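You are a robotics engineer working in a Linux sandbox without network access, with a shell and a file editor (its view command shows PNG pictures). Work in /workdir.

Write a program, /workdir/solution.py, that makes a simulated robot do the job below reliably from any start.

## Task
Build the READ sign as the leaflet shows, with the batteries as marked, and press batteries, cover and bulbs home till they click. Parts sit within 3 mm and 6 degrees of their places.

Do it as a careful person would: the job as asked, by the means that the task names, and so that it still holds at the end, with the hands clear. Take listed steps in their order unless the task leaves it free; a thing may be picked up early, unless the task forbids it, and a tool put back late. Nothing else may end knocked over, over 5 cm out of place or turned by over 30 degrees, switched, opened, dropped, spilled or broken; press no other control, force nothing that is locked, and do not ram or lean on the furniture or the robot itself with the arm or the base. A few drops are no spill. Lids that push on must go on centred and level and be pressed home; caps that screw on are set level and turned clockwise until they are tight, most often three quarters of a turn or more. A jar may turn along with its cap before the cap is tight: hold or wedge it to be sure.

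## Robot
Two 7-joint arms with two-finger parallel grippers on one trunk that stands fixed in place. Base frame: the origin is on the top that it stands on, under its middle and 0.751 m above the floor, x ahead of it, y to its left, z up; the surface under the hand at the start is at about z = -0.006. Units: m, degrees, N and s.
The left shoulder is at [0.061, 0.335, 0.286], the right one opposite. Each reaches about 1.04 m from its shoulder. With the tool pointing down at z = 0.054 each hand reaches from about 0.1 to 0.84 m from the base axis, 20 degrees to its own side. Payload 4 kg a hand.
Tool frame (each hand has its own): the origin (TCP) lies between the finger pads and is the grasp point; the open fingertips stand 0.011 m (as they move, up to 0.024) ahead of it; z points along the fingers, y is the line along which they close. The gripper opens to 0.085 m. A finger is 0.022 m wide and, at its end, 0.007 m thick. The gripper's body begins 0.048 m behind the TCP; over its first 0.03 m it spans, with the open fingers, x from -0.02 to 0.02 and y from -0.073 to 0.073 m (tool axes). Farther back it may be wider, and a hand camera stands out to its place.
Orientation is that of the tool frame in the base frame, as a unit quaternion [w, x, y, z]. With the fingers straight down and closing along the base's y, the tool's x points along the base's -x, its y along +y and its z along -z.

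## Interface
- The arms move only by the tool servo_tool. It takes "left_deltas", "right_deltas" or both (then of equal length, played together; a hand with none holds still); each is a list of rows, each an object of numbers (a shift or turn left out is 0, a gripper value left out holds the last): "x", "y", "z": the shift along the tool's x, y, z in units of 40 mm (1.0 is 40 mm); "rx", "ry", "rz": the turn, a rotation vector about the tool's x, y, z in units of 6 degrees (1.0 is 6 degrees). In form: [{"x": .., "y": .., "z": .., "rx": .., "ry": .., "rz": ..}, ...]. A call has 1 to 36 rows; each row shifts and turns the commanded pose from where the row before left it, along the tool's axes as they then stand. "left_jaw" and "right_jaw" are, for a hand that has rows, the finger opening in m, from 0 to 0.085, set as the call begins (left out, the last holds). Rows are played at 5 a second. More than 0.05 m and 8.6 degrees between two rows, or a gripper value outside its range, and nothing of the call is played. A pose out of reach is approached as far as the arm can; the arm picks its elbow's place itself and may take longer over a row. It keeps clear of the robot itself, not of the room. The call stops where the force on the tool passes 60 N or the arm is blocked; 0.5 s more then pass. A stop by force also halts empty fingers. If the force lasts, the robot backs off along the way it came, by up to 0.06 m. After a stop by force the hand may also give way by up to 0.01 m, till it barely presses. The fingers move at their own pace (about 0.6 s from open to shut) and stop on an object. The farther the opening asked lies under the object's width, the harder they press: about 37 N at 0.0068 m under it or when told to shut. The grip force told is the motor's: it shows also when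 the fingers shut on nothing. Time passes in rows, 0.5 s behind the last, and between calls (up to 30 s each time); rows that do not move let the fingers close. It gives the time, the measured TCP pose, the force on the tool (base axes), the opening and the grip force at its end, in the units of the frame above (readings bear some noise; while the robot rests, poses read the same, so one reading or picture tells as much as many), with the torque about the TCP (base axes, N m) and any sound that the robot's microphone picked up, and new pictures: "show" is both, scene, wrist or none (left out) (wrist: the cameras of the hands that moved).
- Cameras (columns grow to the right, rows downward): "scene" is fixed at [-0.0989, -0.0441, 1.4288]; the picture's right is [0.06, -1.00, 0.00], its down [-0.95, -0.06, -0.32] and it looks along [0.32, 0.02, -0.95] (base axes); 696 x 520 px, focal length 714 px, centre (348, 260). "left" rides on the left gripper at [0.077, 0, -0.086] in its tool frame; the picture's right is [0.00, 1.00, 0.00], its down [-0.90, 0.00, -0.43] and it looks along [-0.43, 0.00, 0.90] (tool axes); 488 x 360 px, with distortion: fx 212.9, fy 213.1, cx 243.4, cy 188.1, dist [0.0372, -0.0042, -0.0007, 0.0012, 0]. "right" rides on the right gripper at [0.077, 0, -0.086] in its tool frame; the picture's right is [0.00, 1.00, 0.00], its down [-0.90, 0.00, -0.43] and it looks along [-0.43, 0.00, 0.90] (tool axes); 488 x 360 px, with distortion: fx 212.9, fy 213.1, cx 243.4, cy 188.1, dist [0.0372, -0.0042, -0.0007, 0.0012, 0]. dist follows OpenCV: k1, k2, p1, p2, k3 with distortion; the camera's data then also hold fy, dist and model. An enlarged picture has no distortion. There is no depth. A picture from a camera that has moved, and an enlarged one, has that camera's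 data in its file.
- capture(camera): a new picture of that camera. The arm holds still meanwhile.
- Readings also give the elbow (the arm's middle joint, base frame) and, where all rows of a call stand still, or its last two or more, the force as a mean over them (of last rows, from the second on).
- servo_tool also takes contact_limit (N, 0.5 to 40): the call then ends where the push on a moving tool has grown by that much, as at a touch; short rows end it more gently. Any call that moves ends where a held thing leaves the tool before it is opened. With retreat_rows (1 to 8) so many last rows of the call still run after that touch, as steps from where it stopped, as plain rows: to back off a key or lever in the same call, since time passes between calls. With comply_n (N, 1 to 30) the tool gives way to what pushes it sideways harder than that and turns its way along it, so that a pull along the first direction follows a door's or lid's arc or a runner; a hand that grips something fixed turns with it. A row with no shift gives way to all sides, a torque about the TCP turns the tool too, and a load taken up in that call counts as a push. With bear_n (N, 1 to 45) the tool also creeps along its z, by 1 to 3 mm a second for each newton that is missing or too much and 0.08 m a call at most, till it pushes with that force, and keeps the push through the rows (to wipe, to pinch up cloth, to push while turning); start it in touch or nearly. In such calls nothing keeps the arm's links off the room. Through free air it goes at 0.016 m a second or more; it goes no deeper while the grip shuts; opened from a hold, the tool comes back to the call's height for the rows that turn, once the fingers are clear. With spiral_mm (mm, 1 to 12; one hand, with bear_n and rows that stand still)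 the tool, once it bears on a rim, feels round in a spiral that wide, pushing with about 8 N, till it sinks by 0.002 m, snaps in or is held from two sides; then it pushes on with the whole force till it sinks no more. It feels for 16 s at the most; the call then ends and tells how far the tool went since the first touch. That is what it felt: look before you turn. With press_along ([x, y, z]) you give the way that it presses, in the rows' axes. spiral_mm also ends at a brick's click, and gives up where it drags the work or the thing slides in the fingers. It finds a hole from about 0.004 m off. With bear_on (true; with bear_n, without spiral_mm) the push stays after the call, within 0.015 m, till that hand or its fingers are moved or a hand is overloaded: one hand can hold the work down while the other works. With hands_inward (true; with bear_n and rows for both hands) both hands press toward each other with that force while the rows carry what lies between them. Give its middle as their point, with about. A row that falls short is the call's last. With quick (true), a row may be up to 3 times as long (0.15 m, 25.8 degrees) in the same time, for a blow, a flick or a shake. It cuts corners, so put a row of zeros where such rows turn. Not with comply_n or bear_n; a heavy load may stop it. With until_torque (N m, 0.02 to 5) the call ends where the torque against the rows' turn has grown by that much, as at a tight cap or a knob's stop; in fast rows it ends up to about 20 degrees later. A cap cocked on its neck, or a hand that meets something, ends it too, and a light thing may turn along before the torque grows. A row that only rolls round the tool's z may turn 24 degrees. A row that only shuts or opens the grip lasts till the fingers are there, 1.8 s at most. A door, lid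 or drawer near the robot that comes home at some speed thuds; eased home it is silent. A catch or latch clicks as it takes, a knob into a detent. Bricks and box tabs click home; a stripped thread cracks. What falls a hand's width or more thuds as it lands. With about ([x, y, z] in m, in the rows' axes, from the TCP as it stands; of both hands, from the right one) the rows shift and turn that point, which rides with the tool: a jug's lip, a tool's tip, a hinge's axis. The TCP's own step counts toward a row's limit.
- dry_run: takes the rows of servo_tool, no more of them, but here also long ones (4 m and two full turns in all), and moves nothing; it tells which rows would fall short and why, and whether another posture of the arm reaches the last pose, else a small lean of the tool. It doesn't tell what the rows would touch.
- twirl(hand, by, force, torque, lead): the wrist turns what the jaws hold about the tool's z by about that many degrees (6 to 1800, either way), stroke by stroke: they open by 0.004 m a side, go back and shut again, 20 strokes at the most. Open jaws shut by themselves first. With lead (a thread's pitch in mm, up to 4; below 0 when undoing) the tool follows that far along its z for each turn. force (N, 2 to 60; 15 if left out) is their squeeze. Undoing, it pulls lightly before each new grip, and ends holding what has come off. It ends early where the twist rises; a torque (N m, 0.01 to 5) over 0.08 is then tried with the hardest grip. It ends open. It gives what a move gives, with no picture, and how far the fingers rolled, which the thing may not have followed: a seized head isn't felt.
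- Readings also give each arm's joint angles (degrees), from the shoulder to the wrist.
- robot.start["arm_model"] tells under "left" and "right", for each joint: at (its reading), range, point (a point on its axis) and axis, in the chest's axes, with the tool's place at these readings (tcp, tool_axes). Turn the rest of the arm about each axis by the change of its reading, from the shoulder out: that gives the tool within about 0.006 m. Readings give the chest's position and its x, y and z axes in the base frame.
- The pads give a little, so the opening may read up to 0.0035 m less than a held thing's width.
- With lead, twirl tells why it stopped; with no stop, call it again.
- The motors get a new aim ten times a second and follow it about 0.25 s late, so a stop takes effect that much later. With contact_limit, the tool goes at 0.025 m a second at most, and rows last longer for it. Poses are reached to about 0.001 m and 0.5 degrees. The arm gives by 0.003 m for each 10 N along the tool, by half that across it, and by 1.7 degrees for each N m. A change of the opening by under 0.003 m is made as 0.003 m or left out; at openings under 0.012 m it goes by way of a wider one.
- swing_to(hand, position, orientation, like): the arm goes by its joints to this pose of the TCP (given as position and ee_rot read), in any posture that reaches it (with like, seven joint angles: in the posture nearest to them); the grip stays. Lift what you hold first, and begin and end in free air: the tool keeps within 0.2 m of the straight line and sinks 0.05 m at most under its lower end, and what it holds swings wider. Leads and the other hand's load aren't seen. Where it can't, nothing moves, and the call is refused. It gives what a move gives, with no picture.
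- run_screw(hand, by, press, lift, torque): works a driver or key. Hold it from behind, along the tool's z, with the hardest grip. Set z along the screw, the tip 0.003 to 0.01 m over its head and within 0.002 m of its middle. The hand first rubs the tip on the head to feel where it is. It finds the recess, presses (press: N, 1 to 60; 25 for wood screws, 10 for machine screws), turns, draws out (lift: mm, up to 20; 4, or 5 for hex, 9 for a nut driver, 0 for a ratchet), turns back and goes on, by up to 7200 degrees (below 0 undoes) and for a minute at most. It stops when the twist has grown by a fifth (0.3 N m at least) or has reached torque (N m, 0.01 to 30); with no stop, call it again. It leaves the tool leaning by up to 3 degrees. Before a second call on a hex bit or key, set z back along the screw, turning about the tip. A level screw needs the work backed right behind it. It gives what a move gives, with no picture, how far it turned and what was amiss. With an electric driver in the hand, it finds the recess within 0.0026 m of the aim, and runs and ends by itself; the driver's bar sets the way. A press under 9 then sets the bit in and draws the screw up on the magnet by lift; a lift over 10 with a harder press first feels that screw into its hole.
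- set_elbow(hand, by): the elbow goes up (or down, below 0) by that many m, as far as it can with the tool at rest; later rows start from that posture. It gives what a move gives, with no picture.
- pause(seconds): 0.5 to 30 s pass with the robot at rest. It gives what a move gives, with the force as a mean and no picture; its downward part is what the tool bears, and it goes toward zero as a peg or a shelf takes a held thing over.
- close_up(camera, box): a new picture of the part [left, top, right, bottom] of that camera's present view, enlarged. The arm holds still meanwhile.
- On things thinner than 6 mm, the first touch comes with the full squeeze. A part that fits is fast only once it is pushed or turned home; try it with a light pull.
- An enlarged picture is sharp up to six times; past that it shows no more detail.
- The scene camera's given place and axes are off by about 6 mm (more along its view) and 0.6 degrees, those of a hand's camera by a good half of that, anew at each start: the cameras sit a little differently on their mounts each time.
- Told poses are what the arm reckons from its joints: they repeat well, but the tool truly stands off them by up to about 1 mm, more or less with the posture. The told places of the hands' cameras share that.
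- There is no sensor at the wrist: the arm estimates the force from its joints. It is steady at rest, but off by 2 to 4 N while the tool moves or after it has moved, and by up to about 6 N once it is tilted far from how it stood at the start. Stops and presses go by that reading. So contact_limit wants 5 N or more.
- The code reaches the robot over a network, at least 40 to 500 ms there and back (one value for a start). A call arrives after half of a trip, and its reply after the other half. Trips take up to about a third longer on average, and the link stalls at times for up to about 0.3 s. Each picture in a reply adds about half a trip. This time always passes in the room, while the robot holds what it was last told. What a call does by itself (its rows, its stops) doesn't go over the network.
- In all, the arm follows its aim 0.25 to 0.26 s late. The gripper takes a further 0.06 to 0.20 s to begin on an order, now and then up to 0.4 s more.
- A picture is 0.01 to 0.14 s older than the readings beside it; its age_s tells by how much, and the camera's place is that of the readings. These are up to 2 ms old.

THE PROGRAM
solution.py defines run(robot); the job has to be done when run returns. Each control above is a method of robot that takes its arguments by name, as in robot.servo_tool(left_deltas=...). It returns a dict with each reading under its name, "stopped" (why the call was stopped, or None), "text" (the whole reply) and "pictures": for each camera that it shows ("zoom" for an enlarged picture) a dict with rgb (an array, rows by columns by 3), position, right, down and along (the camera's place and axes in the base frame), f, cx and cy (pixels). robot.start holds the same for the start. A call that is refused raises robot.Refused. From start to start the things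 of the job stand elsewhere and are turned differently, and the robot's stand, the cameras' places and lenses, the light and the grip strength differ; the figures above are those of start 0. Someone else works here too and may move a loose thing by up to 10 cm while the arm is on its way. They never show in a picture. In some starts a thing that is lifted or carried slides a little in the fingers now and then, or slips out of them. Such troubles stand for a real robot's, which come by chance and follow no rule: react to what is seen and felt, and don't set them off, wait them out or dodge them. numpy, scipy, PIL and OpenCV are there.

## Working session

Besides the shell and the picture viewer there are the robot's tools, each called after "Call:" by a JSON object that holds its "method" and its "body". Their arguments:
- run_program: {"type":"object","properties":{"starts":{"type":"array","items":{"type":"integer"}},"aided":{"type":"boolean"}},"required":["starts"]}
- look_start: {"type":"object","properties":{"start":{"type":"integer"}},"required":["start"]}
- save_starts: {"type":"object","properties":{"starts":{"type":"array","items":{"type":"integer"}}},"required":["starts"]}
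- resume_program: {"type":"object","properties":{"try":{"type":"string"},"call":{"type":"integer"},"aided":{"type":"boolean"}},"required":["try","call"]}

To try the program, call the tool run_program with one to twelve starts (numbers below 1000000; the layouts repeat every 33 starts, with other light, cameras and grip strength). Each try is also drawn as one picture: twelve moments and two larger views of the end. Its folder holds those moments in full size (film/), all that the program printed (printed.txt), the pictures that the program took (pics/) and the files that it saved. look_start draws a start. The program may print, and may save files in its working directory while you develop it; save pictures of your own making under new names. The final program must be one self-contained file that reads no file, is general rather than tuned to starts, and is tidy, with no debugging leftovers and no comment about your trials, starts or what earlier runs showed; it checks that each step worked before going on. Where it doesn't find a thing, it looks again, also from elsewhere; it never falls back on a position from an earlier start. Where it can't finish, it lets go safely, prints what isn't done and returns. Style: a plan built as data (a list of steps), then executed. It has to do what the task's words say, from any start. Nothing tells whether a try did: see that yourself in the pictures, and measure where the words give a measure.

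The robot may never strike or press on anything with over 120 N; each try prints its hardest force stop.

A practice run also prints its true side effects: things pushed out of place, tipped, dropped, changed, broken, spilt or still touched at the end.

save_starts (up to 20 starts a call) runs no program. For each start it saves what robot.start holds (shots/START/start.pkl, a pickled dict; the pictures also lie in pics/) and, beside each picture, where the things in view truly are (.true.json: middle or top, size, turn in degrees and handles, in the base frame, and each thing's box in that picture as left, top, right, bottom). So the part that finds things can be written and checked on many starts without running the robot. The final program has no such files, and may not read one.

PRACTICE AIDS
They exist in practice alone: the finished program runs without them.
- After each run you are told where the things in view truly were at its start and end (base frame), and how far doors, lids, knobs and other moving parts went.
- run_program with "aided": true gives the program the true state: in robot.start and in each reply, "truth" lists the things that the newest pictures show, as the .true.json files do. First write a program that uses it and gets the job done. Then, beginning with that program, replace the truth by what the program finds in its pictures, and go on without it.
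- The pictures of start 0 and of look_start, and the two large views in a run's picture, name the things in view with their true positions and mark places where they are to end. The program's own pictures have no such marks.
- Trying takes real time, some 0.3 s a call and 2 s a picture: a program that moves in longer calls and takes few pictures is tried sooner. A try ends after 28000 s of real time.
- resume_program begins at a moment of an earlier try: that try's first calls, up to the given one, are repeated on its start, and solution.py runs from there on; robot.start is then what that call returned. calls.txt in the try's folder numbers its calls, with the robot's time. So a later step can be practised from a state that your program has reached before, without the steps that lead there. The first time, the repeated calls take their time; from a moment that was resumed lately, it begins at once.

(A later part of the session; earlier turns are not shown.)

```bash
cd /workdir && cat src/50_rig.py
```

```text
# ---------------------------------------------------------------- moving and looking

SWIVELS = np.array([0.0, -18, 18, -36, 36, -55, 55])
SIGHT_LINE = turn(Y, -8) @ Z  # in the tool frame; the fingers are not in its way
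PARKED = {"left": pose([0.27, 0.56, 0.3], turn(Z, -30) @ DOWN),
          "right": pose([0.27, -0.56, 0.3], turn(Z, 30) @ DOWN)}
MARGINS = (0.018, 0.01, 0.005)
NO_LOAD = np.zeros((0, 4))
SIDEWAYS_GIVE = 0.0005  # how far an arm gives for each newton


class Setback(Exception):
    """A step did not work out this time."""


class Roadmap:
    """Ways between two postures of an arm, by stops beside the straight line and farther off."""
    START, GOAL = 0, 1
    DETOURS = combinations([0, -0.055, -0.12, 0.07], [0], [0, 0.035, 0.075, 0.12, 0.19]).T
    CHANCE = np.random.default_rng(0)

    def __init__(self, arm, start, goal, body, solids, margin):
        self.arm, self.body, self.solids, self.margin = arm, body, solids, margin
        direct = np.linspace(start, goal, 5)
        tools = arm.forward(direct)[2]
        line = pose(np.linspace(*place_of(tools[[0, -1]]), len(direct)), axes_of(tools))
        stops, reached = arm.follow(np.repeat(direct[:, None], len(self.DETOURS), 1),
                                    shifted(line[:, None], self.DETOURS), 8)
        scatter = self.CHANCE.normal([0, -8, 0, -15, 0, 5, 0], [30, 15, 10, 18, 25, 25, 25], (len(direct), 40, 7))
        stops = np.vstack([direct[1:-1], stops[reached], *(direct[:, None] + scatter)])
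        wrist_bend = np.max(stops[:, [WRIST]] * np.sign([start[WRIST], goal[WRIST]]), 1)
        stops = stops[(wrist_bend > 3) & (arm.slack(stops).min(1) > 3) & (self.room(stops)[0] > margin)]
        self.stops = np.vstack([start, goal, stops])
        self.tools = arm.forward(self.stops)[2]
        places = place_of(self.tools)
        self.lengths = (20 + np.abs(self.stops - self.stops[:, None]).max(-1)
                        + norm((places - places[:, None]) * [60, 60, 400]))
        self.passed = set()

    def room(self, joints):
        points, _, tools = self.arm.forward(joints)
        return np.minimum(clearance(moved_balls(tools, self.body), self.solids + self.arm.foot(), 0.04),
                          clearance(self.arm.link_balls(points), self.solids, 0.04)), place_of(tools)

    def passable(self, a, b):
        """Whether the robot takes a leg as it is and keeps the margin there.

        The margin widens in the middle of a long leg and narrows toward the two ends of the way.
        """
        if (a, b) not in self.passed:
            first, last = self.stops[[a, b]]
            room, track = self.room(np.linspace(first, last, int(np.abs(last - first).max() / 2) + 8))
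            gone, left = norm(track - track[0]), norm(track - track[-1])
            needed = self.margin * (1 + ramp(np.minimum(gone, left), 0.02, 0.2))
            if a == self.START:
                needed = np.minimum(needed, room[0] - 0.002 + 0.15 * gone)
            if b == self.GOAL:
                needed = np.minimum(needed, max(room[-1] - 0.002, 0.002) + 0.15 * left)
            bulge = norm(track[:, None] - np.linspace(track[0], track[-1], 20)).min(1).max()
            sag = track[[0, -1], 2].min() - track[:, 2].min()
            if np.any(room < needed) or bulge > 0.17 or sag > 0.04:
                self.block(a, b)
                return False
            self.passed.add((a, b))
        return True

    def block(self, a, b):
        """Rule a leg out, and trust its two stops a little less."""
        self.lengths[a, b] = np.inf
        self.lengths[:, [a, b]] += 6

    def next_stop(self, here):
        """The next stop on a short clear way to the goal; None if no such way turns up."""
        for _ in range(400 * self.passable(self.GOAL, self.GOAL)):
            _, onward = dijkstra(self.lengths.T, indices=self.GOAL, return_predecessors=True)
            way = [here]
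            while onward[way[-1]] >= 0:
                way.append(onward[way[-1]])
            if way[-1] != self.GOAL:
                break
            if all(self.passable(a, b) for a, b in zip(way, way[1:])):
                return way[1]
        return None


class Rig:
    """The robot's controls, in terms of poses in the base frame."""

    def __init__(self, robot):
        self.robot, self.state = robot, robot.start
        chest = pose(self.state["chest position"], rotation(rotation_vector(np.array(self.state["chest axes"]).T)))
        self.arms = {hand: Arm(self.state["arm_model"][hand], chest) for hand in HANDS}
        self.aim = {hand: self.tool(hand) for hand in HANDS}
        self.lens = {hand: self.state["pictures"][hand] for hand in HANDS}
        self.mount = {hand: inverse(self.tool(hand)) @ self.told_camera(self.lens[hand]) for hand in HANDS}
        self.mount_error = {hand: pose() for hand in HANDS}
        self.tint = {hand: np.ones(3) for hand in HANDS}
        self.load = {hand: NO_LOAD for hand in HANDS}
        self.trail = {hand: [] for hand in HANDS}  # the poses and postures that it has swung from
        self.clicks = 0

    def take_in(self, reply):
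        self.state = reply
        self.clicks += any(sound in str(reply.get("heard")) for sound in ("snap", "click"))

    def tool(self, hand):
        axes = Rotation.from_quat(self.state[f"{hand}_ee_rot"], scalar_first=True).as_matrix()
        return pose(self.state[f"{hand}_position"], axes)

    def joints(self, hand):
        return np.array(self.state[f"{hand}_joint angles"])

    def jaw(self, hand):
        return self.state[f"{hand}_width"]

    def force(self, hand):
        return np.array(self.state[f"{hand}_ft_force"])

    def body(self, hand):
        return np.vstack([hand_balls(self.jaw(hand)), self.load[hand]])

    def gripper(self, hand):
        return [solid.within(self.tool(hand)) for solid in gripper_solids(self.jaw(hand))]

    def limb(self, hand):
        return self.arms[hand].solids(self.joints(hand)) + self.gripper(hand)

    def stand(self):
        return CAMERA_MAST + self.arms["left"].foot() + self.arms["right"].foot()

    def berth(self):
        return [solid.grown(0.0065) for solid in CAMERA_MAST] + self.arms["left"].berth() + self.arms["right"].berth()

    # Short, straight moves.

    def servo(self, hand, rows, jaw=None, **options):
        if jaw is not None:
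            options[f"{hand}_jaw"] = float(np.clip(jaw, 0, WIDEST_JAW))
        try:
            self.take_in(self.robot.servo_tool(**{f"{hand}_deltas": rows}, **options))
        except self.robot.Refused as refusal:
            raise Setback(f"a move was refused: {refusal}") from refusal
        if self.state["stopped"] or "bear_n" in options:
            self.aim[hand] = self.tool(hand)

    def glide(self, hand, target, step=0.02, **options):
        """Go straight to a pose; tells whether nothing stopped the hand."""
        change = inverse(self.aim[hand]) @ target
        shift, twist = place_of(change), rotation_vector(axes_of(change))
        count = int(np.clip(np.ceil(max(norm(shift) / step, norm(twist) / 5)), 1, 36))
        rows = [dict(zip(("x", "y", "z", "rx", "ry", "rz"),
                         np.r_[shift @ rotation(twist * i / count) / 0.04 / count, twist / 6 / count].tolist()))
                for i in range(count)]
        self.servo(hand, rows, **options)
        distance, angle = gap(self.tool(hand), target)
        arrived = not self.state["stopped"] and distance < 0.004 and angle < 3
        self.aim[hand] = target if arrived else self.tool(hand)
        return arrived

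    def hold(self, hand, rows=1, jaw=None):
        self.servo(hand, [{"x": 0.0}] * rows, jaw)

    def release(self, hand, jaw):
        """Open the fingers and give up what lingers of a push, so that the next move starts from here."""
        self.load[hand] = NO_LOAD
        self.hold(hand, 2, jaw)
        self.servo(hand, [{"x": 0.0}], comply_n=20)
        self.aim[hand] = self.tool(hand)

    def bear(self, hand, force, rows, shift=ORIGIN, **options):
        """Push straight down, however the hand leans, and meanwhile go by a shift."""
        axes = axes_of(self.aim[hand])
        row = dict(zip("xyz", (shift @ axes / 0.04 / rows).tolist()))
        self.servo(hand, [row] * rows, bear_n=force, press_along=(-Z @ axes).tolist(), **options)

    def press_home(self, hand, forces):
        """Push with one force after the other till something clicks, and ease the sideways push in between."""
        clicks, idle = self.clicks, self.force(hand)
        for force in forces:
            if self.clicks == clicks:
                self.bear(hand, force, 6, SIDEWAYS_GIVE * np.clip(self.force(hand) - idle, -8, 8) * [1, 1, 0])

    # Long moves, by the joints.

    def best_postures(self, hand, targets, solids, near=None):
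        """For each target the best joint angles and their cost, which is infinite out of reach."""
        arm = self.arms[hand]
        joints, reached = arm.postures(targets, SWIVELS)
        if len(self.load[hand]) and self.joints(hand)[WRIST] < 0:  # a loaded wrist stays bent the way it is
            joints[..., 4:] = arm.bent_back(joints[..., 4:])
        slack = arm.slack(joints) / [15, 10, 15, 3, 15, 6, 10]
        room = clearance(arm.link_balls(arm.forward(joints)[0]),
                         solids + CAMERA_MAST + [BEHIND_MAST] + self.arms[OTHER[hand]].foot())
        cost = ((SWIVELS / 45) ** 2 + np.sum(ramp(slack, 3, 1) ** 2, -1) + ramp(room, 0.06, 0.02)
                + 4 * ramp(np.abs(joints[..., 0]), 90, 150) + 2 * ramp(joints[..., ELBOW], 100, 20) ** 2
                + 3 * ramp(np.abs(joints[..., WRIST]), 25, 5) ** 2)
        if near is not None:
            cost += np.abs(joints - near).max(-1) / 150
        cost[~reached | (slack.min(-1) < 1) | (room < 0.02) | (joints[..., ELBOW] < 20)] = np.inf
        return joints[np.arange(len(targets)), cost.argmin(1)], cost.min(1)

    def swing(self, hand, target, joints):
        origin = self.tool(hand), self.joints(hand)
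        self.take_in(self.robot.swing_to(
            hand=hand, position=place_of(target).tolist(), like=joints.tolist(),
            orientation=Rotation.from_matrix(axes_of(target)).as_quat(scalar_first=True).tolist()))
        self.trail[hand].append(origin)
        arrived = not self.state["stopped"] and gap(self.tool(hand), target)[0] < 0.006
        self.aim[hand] = target if arrived else self.tool(hand)
        if not arrived:
            raise Setback(f"the {hand} arm stopped on its way: {self.state['stopped']}")

    def travel(self, hand, target, joints, solids, margins=MARGINS):
        """Go round everything to a pose, with the first of the margins that leaves a way; tells whether one did."""
        other = OTHER[hand]
        around = (solids + CAMERA_MAST + self.arms[other].foot()
                  + [solid.grown(0.012) for solid in self.limb(other)])
        refusals = 0
        for margin in margins:
            roadmap = Roadmap(self.arms[hand], self.joints(hand), joints, self.body(hand), around, margin)
            here = roadmap.START
            while (stop := roadmap.next_stop(here)) is not None:
                try:
                    self.swing(hand, target if stop == roadmap.GOAL else roadmap.tools[stop], roadmap.stops[stop])
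                    here = stop
                except self.robot.Refused:
                    roadmap.block(here, stop)
                    refusals += 1
                if here == roadmap.GOAL or refusals == 10:
                    return here == roadmap.GOAL
        return False

    def reach(self, hand, target, solids):
        """Go round everything to a pose, in the best posture; tells whether there was a way."""
        joints, cost = self.best_postures(hand, target[None], solids, self.joints(hand))
        return np.isfinite(cost[0]) and self.travel(hand, target, joints[0], solids)

    def go(self, hand, target, solids):
        if not self.reach(hand, target, solids):
            raise Setback(f"no clear way for the {hand} arm")

    def withdraw(self, hand, solids):
        """Back out of close quarters, along the straight line that has most room."""
        tool = self.aim[hand]
        ways = unit(np.vstack([Z, Z - tool[:3, 2], -tool[:3, 2], Z + circle(0.5, 8)]))
        lines = shifted(tool, ways[:, None] * np.arange(0, 0.101, 0.005)[:, None])
        room = clearance(moved_balls(lines, self.body(hand)), solids + self.stand() + self.limb(OTHER[hand]), 0.02)
        shrinking = np.maximum.accumulate(np.maximum.accumulate(room, 1) - room, 1)
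        merit = room - 10 * shrinking - 0.05 * norm(place_of(lines) - place_of(tool))
        merit[3:] -= 0.004
        target = lines[np.unravel_index(merit.argmax(), merit.shape)]
        if gap(tool, target)[0] > 0.001:
            self.glide(hand, target, 0.008, contact_limit=30)

    def park(self, hand, solids):
        """Go out of the way; out of a tight corner, back as the hand came."""
        if gap(self.tool(hand), PARKED[hand])[0] > 0.01:
            for tool, joints in self.trail[hand][:-9:-1]:
                if self.reach(hand, PARKED[hand], solids):
                    return
                self.travel(hand, tool, joints, solids)
            self.go(hand, PARKED[hand], solids)

    # The hands' cameras.

    @staticmethod
    def told_camera(picture):
        axes = np.array([picture["right"], picture["down"], picture["along"]]).T
        return pose(picture["position"], rotation(rotation_vector(axes)))

    def eye(self, hand):
        return place_of(self.tool(hand) @ self.mount[hand])

    def lens_pixels(self, hand, tools, points):
        local = apply(inverse(tools @ self.mount[hand] @ self.mount_error[hand]), points)
        lens = self.lens[hand]
        return lens["f"] * local[..., :2] / np.maximum(local[..., 2:], 1e-3) + [lens["cx"], lens["cy"]]

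    def picture(self, hand, points):
        """An enlarged picture that takes in the points."""
        whole = np.array(self.lens[hand]["rgb"].shape[1::-1])
        pixels = self.lens_pixels(hand, self.tool(hand), points).clip(0, whole)
        half = whole / 2 * np.clip((np.ptp(pixels, axis=0) / whole).max(), 1 / 6, 0.98)
        middle = np.clip((pixels.min(0) + pixels.max(0)) / 2, half, whole - half)
        shot = self.robot.close_up(camera=hand, box=np.r_[middle - half, middle + half].tolist())["pictures"]["zoom"]
        return View(hand, np.float32(shot["rgb"] / 255 / self.tint[hand]), shot["f"],
                    np.array([shot["cx"], shot["cy"]]) - 0.5, self.told_camera(shot) @ self.mount_error[hand],
                    self.gripper(hand) + self.limb(OTHER[hand]) + self.stand())

    def in_frame(self, hand, tools, points):
        """Which points would show in the upper part of the picture, where the fingers hide nothing."""
        height, width = self.lens[hand]["rgb"].shape[:2]
        pixels = self.lens_pixels(hand, tools, points)
        return np.all((pixels > 0) & (pixels < [width, 0.58 * height]), -1)

    def viewpoints(self, hand, points, eyes, cost, solids):
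        """Tool poses and postures that put the camera at one of the eyes, the best first."""
        rolls = turn(SIGHT_LINE, np.arange(0, 360, 30))
        axes = shortest_turn(DOWN @ SIGHT_LINE, points.mean(0) - eyes)[:, None] @ DOWN @ rolls
        tools = pose(eyes[:, None] - axes @ place_of(self.mount[hand]), axes).reshape(-1, 4, 4)
        cost = np.repeat(cost, len(rolls)) + 6 * (1 - self.in_frame(hand, tools, points).mean(1))
        order = np.argsort(cost, kind="stable")
        for batch in np.split(order, range(360, len(order), 360)):
            batch = batch[clearance(moved_balls(tools[batch], self.body(hand)), solids + self.stand(), 0.04) > 0.032]
            if len(batch):
                joints, strain = self.best_postures(hand, tools[batch], solids, self.joints(hand))
                total = cost[batch] + strain
                for i in np.argsort(total)[:min(9, np.isfinite(total).sum()):4]:
                    yield tools[batch[i]], joints[i]

    def look_from(self, hand, points, eyes, cost, solids):
        """Bring the camera to the best of the eyes that it can get to, facing the points; tells whether it did."""
        other = OTHER[hand]
        is_busy = len(self.load[other]) > 0
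        for tool, joints in itertools.islice(self.viewpoints(hand, points, eyes, cost,
                                                             solids + is_busy * self.limb(other)), 9):
            if self.travel(hand, tool, joints, solids, MARGINS[:1]):
                return True
            if not is_busy:
                self.park(other, solids)
            if self.travel(hand, tool, joints, solids, MARGINS[is_busy:2]):
                return True
        return False

    def look(self, hand, points, toward, distance, solids, unlike=()):
        """Bring the camera to see the points from about this direction and distance, and from none of those."""
        eyes = eyes_round(points.mean(0), [distance, 1.35 * distance])
        offsets = eyes - points.mean(0)
        seen = in_sight(eyes[:, None], points, solids + self.stand()).mean(1)
        cost = (angle_between(offsets, toward) / 15) ** 2 + 5 * (norm(offsets) / distance - 1) + 8 * (1 - seen)
        for direction in unlike:
            cost += 25 * ramp(angle_between(offsets, direction), 45, 10) ** 2
        return self.look_from(hand, points, eyes, cost, solids)


def eyes_round(point, distances):
    """Places on domes over a point."""
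    directions = [turn(Z, np.arange(count) * 360 / count) @ turn(Y, lean) @ Z
                  for lean, count in ((0, 1), (13, 6), (26, 12), (39, 16), (52, 20), (65, 24))]
    return point + np.vstack([distance * np.vstack(directions) for distance in distances])
```

```bash
cd /workdir && cat src/40_vision.py src/45_kit.py src/46_parts.py
```

```text
# ---------------------------------------------------------------- pictures

# Hue, hue tolerance and least saturation of the kit's colours under white light.
COLOURS = {"pink": (338, 17, 0.22), "yellow": (51, 9.5, 0.46), "teal": (180, 18, 0.33),
           "purple": (276, 19, 0.25), "green": (132, 24, 0.3), "red": (5, 13, 0.55), "wood": (33, 11, 0.2)}


def ramp(value, low, high):
    return np.clip((value - low) / (high - low), 0, 1)


def hue_saturation_value(rgb):
    return np.moveaxis(cv2.cvtColor(np.float32(rgb), cv2.COLOR_RGB2HSV), -1, 0)


def likeness(rgb, colour):
    """How much each pixel has this colour, from 0 to 1; for "dark" a measure without scale."""
    if colour == "dark":
        return -np.log(rgb[..., 2] + 0.04)
    hue, saturation, value = hue_saturation_value(rgb)
    middle, tolerance, least = COLOURS[colour]
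    off = np.abs((hue - middle + 180) % 360 - 180)
    return (ramp(off, 1.25 * tolerance, 0.75 * tolerance) * ramp(saturation, least - 0.06, least + 0.06)
            * ramp(value, 0.03, 0.08))


@dataclass
class Crease:
    """A sharp edge that shows within an outline while the camera sees all of these faces."""
    start: np.ndarray
    end: np.ndarray
    faces: tuple


@dataclass
class Piece:
    """A convex piece of a thing, in one colour (None for bare metal or wood)."""
    points: np.ndarray
    colour: str
    back_only: bool = False
    creases: list = field(default_factory=list)

    @classmethod
    def box(cls, low, high, colour):
        return cls(combinations(*zip(low, high)).T, colour)

    @classmethod
    def turned(cls, profile, colour):
        """A round piece, from pairs of radius and z in mm."""
        return cls(np.vstack([circle(radius) + z * Z for radius, z in profile]) / 1000, colour)


def far_to_near(pieces, seen_at):
    """The pieces that show, in the order of painting. They are listed from +z to -z."""
    if dot(place_of(seen_at), seen_at[:3, 2]) > 0:
        return pieces
    return [piece for piece in pieces[::-1] if not piece.back_only]


def paint(canvas, pixels, value):
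    cv2.fillConvexPoly(canvas, cv2.convexHull(np.int32(16 * pixels.clip(-2e3, 2e3))), value, shift=4)


def in_sight(eyes, points, solids, margin=0.001):
    """Whether the lines from the points to the eyes pass all solids."""
    shares = np.linspace(0.08, 0.95, 36)[:, None] ** 2
    line = points[..., None, :] + (eyes - points)[..., None, :] * shares
    balls = np.concatenate([line, np.zeros(line.shape[:-1] + (1,))], -1)
    return clearance(balls, solids, abs(margin) + 0.001) > margin


@dataclass(eq=False)
class View:
    """A picture without distortion, from a hand's camera."""
    hand: str
    rgb: np.ndarray
    focus: float
    centre: np.ndarray
    camera: np.ndarray
    screens: list
    masks: dict = field(default_factory=dict)

    def pixels(self, points):
        """Columns and rows of points in the camera's frame."""
        return self.focus * points[..., :2] / np.maximum(points[..., 2:], 1e-3) + self.centre

    def project(self, points):
        return self.pixels((points - place_of(self.camera)) @ axes_of(self.camera))

    def shows(self, pixels, border=0):
        return np.all((pixels > border) & (pixels < np.array(self.rgb.shape[1::-1]) - 1 - border), -1)

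    def colours_at(self, pixels):
        return cv2.remap(self.rgb, np.float32(pixels), None, cv2.INTER_CUBIC,
                         borderMode=cv2.BORDER_REPLICATE).clip(0)

    def rays(self, pixels):
        flat = (pixels - self.centre) / self.focus
        return unit(np.concatenate([flat, np.ones(flat.shape[:-1] + (1,))], -1) @ axes_of(self.camera).T)

    def kernel(self, length):
        """A square of pixels that is about this long on the bench."""
        return np.ones([int(length * self.focus / max(self.camera[2, 3], 0.12)) | 1] * 2, np.uint8)

    def mask(self, colour):
        """How much each pixel has this colour, from 0 to 1."""
        if colour not in self.masks:
            rgb = cv2.GaussianBlur(self.rgb, (0, 0), 0.7)
            if colour == "dark":
                _, saturation, value = hue_saturation_value(rgb)
                around = cv2.morphologyEx(value.copy(), cv2.MORPH_CLOSE, self.kernel(0.07))
                self.masks[colour] = (ramp(value / around.clip(0.15, 0.55), 0.88, 0.6)
                                      * ramp(saturation * value, 0.12, 0.08))
            else:
                self.masks[colour] = cv2.morphologyEx(likeness(rgb, colour), cv2.MORPH_CLOSE, self.kernel(0.005))
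        return self.masks[colour]

    def outline(self, pieces, seen_at):
        """Points round the pieces (in their own frame), outward directions in the picture, colours."""
        hulls, rims = [], []
        for piece in far_to_near(pieces, seen_at):
            flat = self.pixels(apply(seen_at, piece.points))
            order = cv2.convexHull(np.float32(flat), returnPoints=False)[:, 0]
            loop = np.r_[order, order[0]]
            sides = np.diff(flat[loop], axis=0)
            outward = unit(sides[:, ::-1] * [1, -1])
            hulls.append((outward, dot(outward, flat[order])))
            walked = np.r_[0, np.cumsum(norm(sides))]
            count = int(np.clip(walked[-1] / 5, 12, 90))
            stations = (np.arange(count) + 0.5) * walked[-1] / count
            side = np.clip(np.searchsorted(walked, stations) - 1, 0, len(sides) - 1)
            share = ((stations - walked[side]) / np.maximum(norm(sides[side]), 1e-9))[:, None]
            points = piece.points[loop[side]] * (1 - share) + piece.points[loop[side + 1]] * share
            rims.append((points, outward[side], piece.colour))
        for i, (points, outward, colour) in enumerate(rims):
            flat = self.pixels(apply(seen_at, points))
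            free = self.shows(flat, 4)
            for normals, offsets in hulls[:i]:
                free &= ((flat + 2 * outward) @ normals.T - offsets).max(1) > 1
            for normals, offsets in hulls[i + 1:]:
                free &= (flat @ normals.T - offsets).max(1) > 1
            if free.any():
                yield points[free], outward[free], colour
        eye = place_of(inverse(seen_at))
        for crease in (crease for piece in pieces for crease in piece.creases):
            if all(angle_between(eye - crease.start, face) < 82 for face in crease.faces):
                run = np.diff(self.pixels(apply(seen_at, np.array([crease.start, crease.end]))), axis=0)
                points = np.linspace(crease.start, crease.end, int(np.clip(norm(run[0]) / 8, 4, 36)))[1:-1]
                points = points[self.shows(self.pixels(apply(seen_at, points)), 4)]
                yield points, unit(run[:, ::-1] * [1, -1]).repeat(len(points), 0), None

    def edges(self, pieces, seen_at, reach, screens):
        """Model points, edge pixels found within reach of them, directions; and the share found."""
        found, wanted = [np.zeros((0, 7))], 0
        for points, outward, colour in self.outline(pieces, seen_at):
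            clear = in_sight(place_of(self.camera), apply(self.camera @ seen_at, points), screens)
            if not clear.any():
                continue
            points, outward = points[clear], outward[clear]
            local = apply(seen_at, points)
            span = max(2.0, reach * self.focus / local[:, 2].mean())
            steps = np.arange(-span - 3, span + 3.01, 0.5)
            middle = self.pixels(local)
            line = middle[:, None] + steps[:, None] * outward[:, None]
            strip = np.mean([self.colours_at(line + aside * outward[:, None, ::-1] * [1, -1])
                             for aside in (-1.5, 0, 1.5)], 0)
            slope = 2 * norm(ndimage.gaussian_filter1d(strip, 1.6, axis=1, order=1))
            drop = np.ones_like(slope)
            if colour:
                inside = ndimage.uniform_filter1d(likeness(strip, colour), 3, axis=1)
                drop = np.roll(inside, 5, 1) - np.roll(inside, -5, 1)
            peak = (slope >= np.roll(slope, 1, 1)) & (slope > np.roll(slope, -1, 1)) & (np.abs(steps) <= span)
            merit = peak * (drop > 0.15) * (slope > 0.012) * drop * np.sqrt(slope) * np.exp(-(steps / span) ** 2)
            best, rows = merit.argmax(1), np.arange(len(points))
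            before, top, after = (slope[rows, best + k] for k in (-1, 0, 1))
            offset = steps[best] + 0.25 * (after - before) / np.maximum(2 * top - before - after, 1e-9)
            found.append(np.hstack([points, middle + offset[:, None] * outward, outward])[merit.max(1) > 0])
            wanted += len(points)
        return np.vstack(found), wanted

    def misses(self, edges, seen_at):
        """By how many pixels the model's points miss their edges."""
        return dot(self.pixels(apply(seen_at, edges[:, :3])) - edges[:, 3:5], edges[:, 5:])


def fit_outlines(sightings, seen_at, spread, reaches):
    """Adjust unknowns, each expected within its spread of 0, till outlines lie on edges.

    sightings lists (view, pieces, screens); seen_at(unknowns) gives, for each, the pieces'
    pose in that camera's frame. Returns the unknowns and, for each outline, the numbers of
    its points that lie on an edge and that should.
    """
    count = len(spread)
    scaled = np.zeros(count + len(sightings))  # the last ones: how much blur has fattened each outline
    for reach in reaches:
        matches = [view.edges(pieces, frame, reach, screens)
                   for (view, pieces, screens), frame in zip(sightings, seen_at(scaled[:count] * spread))]

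        def misses(guess):
            return [view.misses(edges, frame) + 0.3 * fat for (view, _, _), (edges, _), frame, fat
                    in zip(sightings, matches, seen_at(guess[:count] * spread), guess[count:])]

        softness = max(0.6, 500 * reach)

        def cost(guess):
            miss = np.concatenate(misses(guess)) / softness
            return np.r_[np.sign(miss) * np.sqrt(np.log1p(miss ** 2)), guess]

        scaled = least_squares(cost, scaled, max_nfev=15, ftol=1e-4).x
    hits = [np.sum(np.abs(miss) < max(1.0, 0.0004 * view.focus / frame[2, 3]))
            for miss, (view, _, _), frame in zip(misses(scaled), sightings, seen_at(scaled[:count] * spread))]
    return scaled[:count] * spread, np.array(hits), np.array([wanted for _, wanted in matches])


# ---------------------------------------------------------------- the kit and its workbench
# All in the sign's frame: origin on the mat under the middle of the sign's base,
# x toward its back, y toward the first letter.

DECK = 0.028  # height of the base's top
TABLE = -0.007
MAT_LOW, MAT_HIGH = np.array([-0.095, -0.43]), np.array([0.205, 0.43])
SOCKETS = [np.array([-0.052, y, DECK]) for y in np.linspace(0.14, -0.14, 8)]
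SLOTS = [np.array([0, y, DECK]) for y in np.linspace(0.12, -0.12, 4)]
CRADLES = [np.array([0.05, y, DECK]) for y in (0.032, -0.032)]
LABELS = [np.array([0.024, y, DECK + 0.0004]) for y in (0.033, -0.031)]
SLOT_HALF, LABEL_HALF = np.array([0.0094, 0.0324, 0]), np.array([0.0073, 0.0248, 0])
DECK_MARKS = ([Piece(circle(0.0091) + socket, "dark") for socket in SOCKETS]
              + [Piece.box(slot - SLOT_HALF, slot + SLOT_HALF, "dark") for slot in SLOTS]
              + [Piece.box(label - LABEL_HALF, label + LABEL_HALF, "dark") for label in LABELS])
DECK_CORNERS = combinations([-0.075, 0.075], [-0.17, 0.17], [DECK + 0.002]).T
DECK_WHITE = np.array([1, 1, 0.965])
WHITE_SPOTS = np.vstack([combinations([-0.068, -0.028], np.linspace(-0.15, 0.15, 16), [DECK]).T, *SLOTS])

SIGN_COLOURS = ([Piece(circle(0.009) + socket, "yellow") for socket in SOCKETS]
                + [Piece.box(label - LABEL_HALF, label + LABEL_HALF, "green") for label in LABELS])
BASE = Solid.box([-0.075, -0.17, -0.01], [0.075, 0.17, DECK])
CRADLE_WALLS = [Solid.box([0.0398, low, 0.02], [0.0602, high, 0.039])
                for low, high in ((-0.0605, -0.047), (-0.017, 0.017), (0.047, 0.0605))]
SWITCH = Solid.box([0.043, -0.137, 0.02], [0.065, -0.101, 0.039])
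SIGN_SOLIDS = [BASE, *CRADLE_WALLS, SWITCH]

FLOORS = [Solid.box([-0.6, -1, -0.1], [0.8, 1, TABLE]), Solid.box([*MAT_LOW, -0.05], [*MAT_HIGH, 0])]
BULB_RACK = Solid.box([-0.055, 0.206, -0.01], [0.065, 0.4, 0.012])
BATTERY_RESTS = [Solid.box([0.128, y - 0.003, -0.01], [0.15, y + 0.003, 0.011]) for y in (0.027, 0.063, 0.112, 0.148)]
LETTER_STANDS = [Solid.box([x - 0.013, y - 0.036, -0.01], [x + 0.013, y + 0.036, 0.008])
                 for x in (-0.02, 0.085) for y in (-0.245, -0.345)]
SHELF = [Solid.box([0.235, -0.468, 0.107], [0.6, 0.468, 0.215]),
         Solid.box([0.231, -0.468, -0.01], [0.6, -0.442, 0.2]), Solid.box([0.231, 0.442, -0.01], [0.6, 0.468, 0.2]),
         Solid.box([0, -0.35, 0], [0.2, 0.35, 0.32]).within(pose([0.24, 0, 0.21], turn(Y, 25)))]
SHIRT = Solid.box([-0.074, 0.48, -0.1], [0.105, 0.7, 0.092], 0.055)
SLEEVE = Solid.box([0.06, 0.48, -0.05], [0.155, 0.585, 0.03], 0.02)
FURNITURE = [*FLOORS, BULB_RACK, *BATTERY_RESTS, *LETTER_STANDS, *SHELF, SHIRT, SLEEVE]
WORK_AREA = Solid.box([-0.36, -0.75, -0.01], [0.36, 0.7, 0.11])


# ---------------------------------------------------------------- the parts

@dataclass
class Pinch:
    """A place where a part can be held between the pads, in the part's frame."""
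    centre: np.ndarray
    across: np.ndarray
    width: float
    cost: float = 0.0


@dataclass(eq=False)
class Kind:
    """A kind of part."""
    name: str
    pieces: list  # what it looks like
    solids: list  # what room it takes
    pinches: list
    spins: np.ndarray  # turns about its z that change nothing
    rests: list  # its axes in the ways it can lie, each with how unhandy that way is
    entry: float  # how deep it goes into its seat
    engaged: float  # this near to home, the seat guides it
    askew: float  # by this much it may seem turned in its seat
    clicks: bool

    def __post_init__(self):
        self.colours = list(dict.fromkeys(piece.colour for piece in self.pieces if piece.colour))
        self.points = np.vstack([piece.points for piece in self.pieces])
        self.radius = norm(self.points).max()
        self.is_round = len(self.spins) > 2
        balls = balls_in(self.points.min(0), self.points.max(0), 0.005)
        self.balls = balls[clearances(balls, self.solids) < -0.004]

    def nearest_alike(self, frame, near):
        """Of the poses that look like this one, the one turned least from another."""
        if self.is_round:
            return pose(place_of(frame), shortest_turn(near[:3, 2], frame[:3, 2]) @ axes_of(near))
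        return min(frame @ pose(axes=turn(Z, self.spins)), key=lambda alike: gap(alike, near)[1])


ALL_ROUND = np.arange(0, 360, 15.0)


def battery_kind():
    """Origin in its middle, z toward the plus pole."""
    return Kind("battery",
                [Piece.turned([(6.9, 23.55), (6.9, 10.8)], "red"), Piece.turned([(6.9, 10.8), (6.9, -24.95)], "green")],
                [Cylinder.box([-0.007, -0.007, -0.025], [0.007, 0.007, 0.025])],
                [Pinch(ORIGIN, Z, 0.05, 1.0)] + [Pinch(spot, Z, 0.05, 7.0) for spot in circle(0.004, 8)]
                + [Pinch(z * Z, turn(Z, spin) @ Y, 0.014, 60 * abs(z))
                   for z in (0, -0.016, 0.016) for spin in ALL_ROUND[:12]],
                ALL_ROUND, [(turn(Y, 90), 0)], entry=0.011, engaged=0.0082, askew=8, clicks=True)


def cover_kind():
    """Origin in its middle, y along it, open toward -z."""
    half = np.array([0.0145, 0.0645, 0.01])
    inside = half - [0.003, 0.003, 0]

    def crease(size, a, b, faces):
        return Crease(size * (a + b - np.cross(a, b)), size * (a + b + np.cross(a, b)), faces)

    creases = ([crease(half, a, b, (a, b)) for a, b in itertools.combinations([X, Y, Z, -X, -Y, -Z], 2) if a @ b == 0]
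               + [crease(inside, -Z, side, (-Z,)) for side in (X, Y, -X, -Y)])
    return Kind("cover", [replace(Piece.box(-half, half, "dark"), creases=creases)], [Solid.box(-half, half)],
                [Pinch(y * Y, across, 2 * half @ across, cost + 30 * abs(y))
                 for y in (0, -0.022, 0.022, -0.045, 0.045) for across, cost in ((X, 0), (Z, 1))],
                np.array([0, 180]), [(np.eye(3), 0), (turn(X, 90), 14), (turn(Y, 90), 28), (turn(Y, 180), 28)],
                entry=0.011, engaged=0.006, askew=7, clicks=True)


def bulb_kind(colour):
    """Origin in the middle of the globe, z away from the stem."""
    def over_the_stem(across):
        beyond_globe = 0.026 * across[2] + 0.007 * norm(across[:2]) - 0.012
        return Pinch(-across * beyond_globe / 2, across, 0.024 + beyond_globe, 12.0)

    return Kind(f"{colour} bulb",
                [Piece.turned([(0, 12.1), (3.5, 11.8), (8, 9.5), (11.2, 5), (12, 0), (11.2, -5), (8, -10)], colour),
                 Piece.turned([(8, -10), (7.5, -13)], colour),
                 Piece.turned([(5.9, -13), (5.9, -24.5), (4.3, -26)], None)],
                [Solid(pose(), ORIGIN, 0.012), Cylinder.box([-0.007, -0.007, -0.026], [0.007, 0.007, 0])],
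                [Pinch(ORIGIN, turn(Z, spin) @ turn(X, skew) @ Y, 0.024, (skew / 40) ** 2)
                 for skew in (0, -13, 13, -26, 26) for spin in ALL_ROUND[:12]]
                + [over_the_stem(turn(Y, 15) @ turn(X, skew) @ Z) for skew in range(-52, 53, 13)],
                ALL_ROUND, [(turn(Y, 75), 0), (np.eye(3), np.inf)],
                entry=0.012, engaged=0.007, askew=45, clicks=True)


def bar(left, right, bottom, top):
    return [(left, bottom), (right, bottom), (right, top), (left, top)]


def bowl(centre, outer, inner, count):
    """The right half of an oval ring, as so many convex strokes."""
    arcs = [(turn(Z, np.linspace(i, i + 1, 6) * 180 / count - 90) @ X)[:, :2] for i in range(count)]
    return [centre + np.vstack([arc * outer, arc[[0, -1]] * inner]) for arc in arcs]


def letter_kind(letter, colour, strokes, widest=None):
    """Origin in its middle, x to the right, y up, z out of its face; the back is bare wood.

    Strokes are in mm from the middle of its foot; widest is a height where its flanks are parallel.
    """
    def in_frame(corners):
        return np.c_[np.array(corners) - [0, 47], np.zeros(len(corners))] / 1000

    face, top = 0.009 * Z, np.array([-0.001, 0.035, 0])
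    flats = [in_frame(stroke) for stroke in [bar(-32, 32, 0, 14), *strokes]]
    body, foot, sole = np.vstack(flats[1:]), in_frame(bar(-32, 32, 1.2, 14)), in_frame([(-30.8, 0), (30.8, 0)])
    left, right = body[:, 0].min(), body[:, 0].max()
    spots = [top, *in_frame([(-22, 10), (22, 10)]), *(flat.mean(0) for flat in flats[1:])]
    pinches = [Pinch(spot, Z, 0.018, 30 * norm(spot - top)) for spot in spots] + [Pinch(-0.037 * Y, X, 0.064, 3)]
    if widest:
        pinches.append(Pinch(in_frame([(500 * (left + right), widest)])[0], X, right - left, 2))
    return Kind(f"letter {letter}",
                [Piece(np.vstack([foot + face, foot - face, sole + 0.87 * face, sole - 0.87 * face]), colour)]
                + [Piece(np.vstack([flat + face, flat - face]), colour) for flat in flats[1:]]
                + [Piece(flat - face, None, back_only=True) for flat in flats[1:]],
                [Solid.box(flat.min(0) - face, flat.max(0) + face) for flat in (flats[0], body)],
                pinches, np.array([0]),
                [(turn(X, 90), 0), (np.eye(3), 14), (turn(X, 180), 14)]
                + [(turn(X, 90) @ turn(Z, roll), np.inf) for roll in (90, 180, 270)],
                entry=0.012, engaged=0.007, askew=5, clicks=False)


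BATTERY, COVER = battery_kind(), cover_kind()
BULBS = {colour: bulb_kind(colour) for colour in ("pink", "yellow", "teal", "purple")}
LETTERS = {
    "R": letter_kind("R", "pink", [bar(-31, -14, 14, 94), bar(-14, 4, 78.7, 94), bar(-14, 4, 44, 59.3),
                                   *bowl((4, 69), 25, (8, 9.7), 4),
                                   [(-3.8, 44), (14.4, 47), (31, 14), (11.7, 14)]], 69),
    "E": letter_kind("E", "yellow", [bar(-29, -14, 14, 94), bar(-14, 26.8, 77, 94), bar(-14, 19, 46, 62),
                                     bar(-14, 26.8, 14, 31)], 85),
    "A": letter_kind("A", "teal", [[(-31, 14), (-14, 14), (6.2, 94), (-10, 94)],
                                   [(31, 14), (14, 14), (-6.2, 94), (10, 94)], bar(-11, 11, 28.8, 44.1)]),
    "D": letter_kind("D", "purple", [bar(-31, -14, 14, 94), bar(-14, -6, 77, 94), bar(-14, -6, 14, 31),
                                     *bowl((-6, 54), (37, 40), (20.3, 23.3), 6)], 54)}
```

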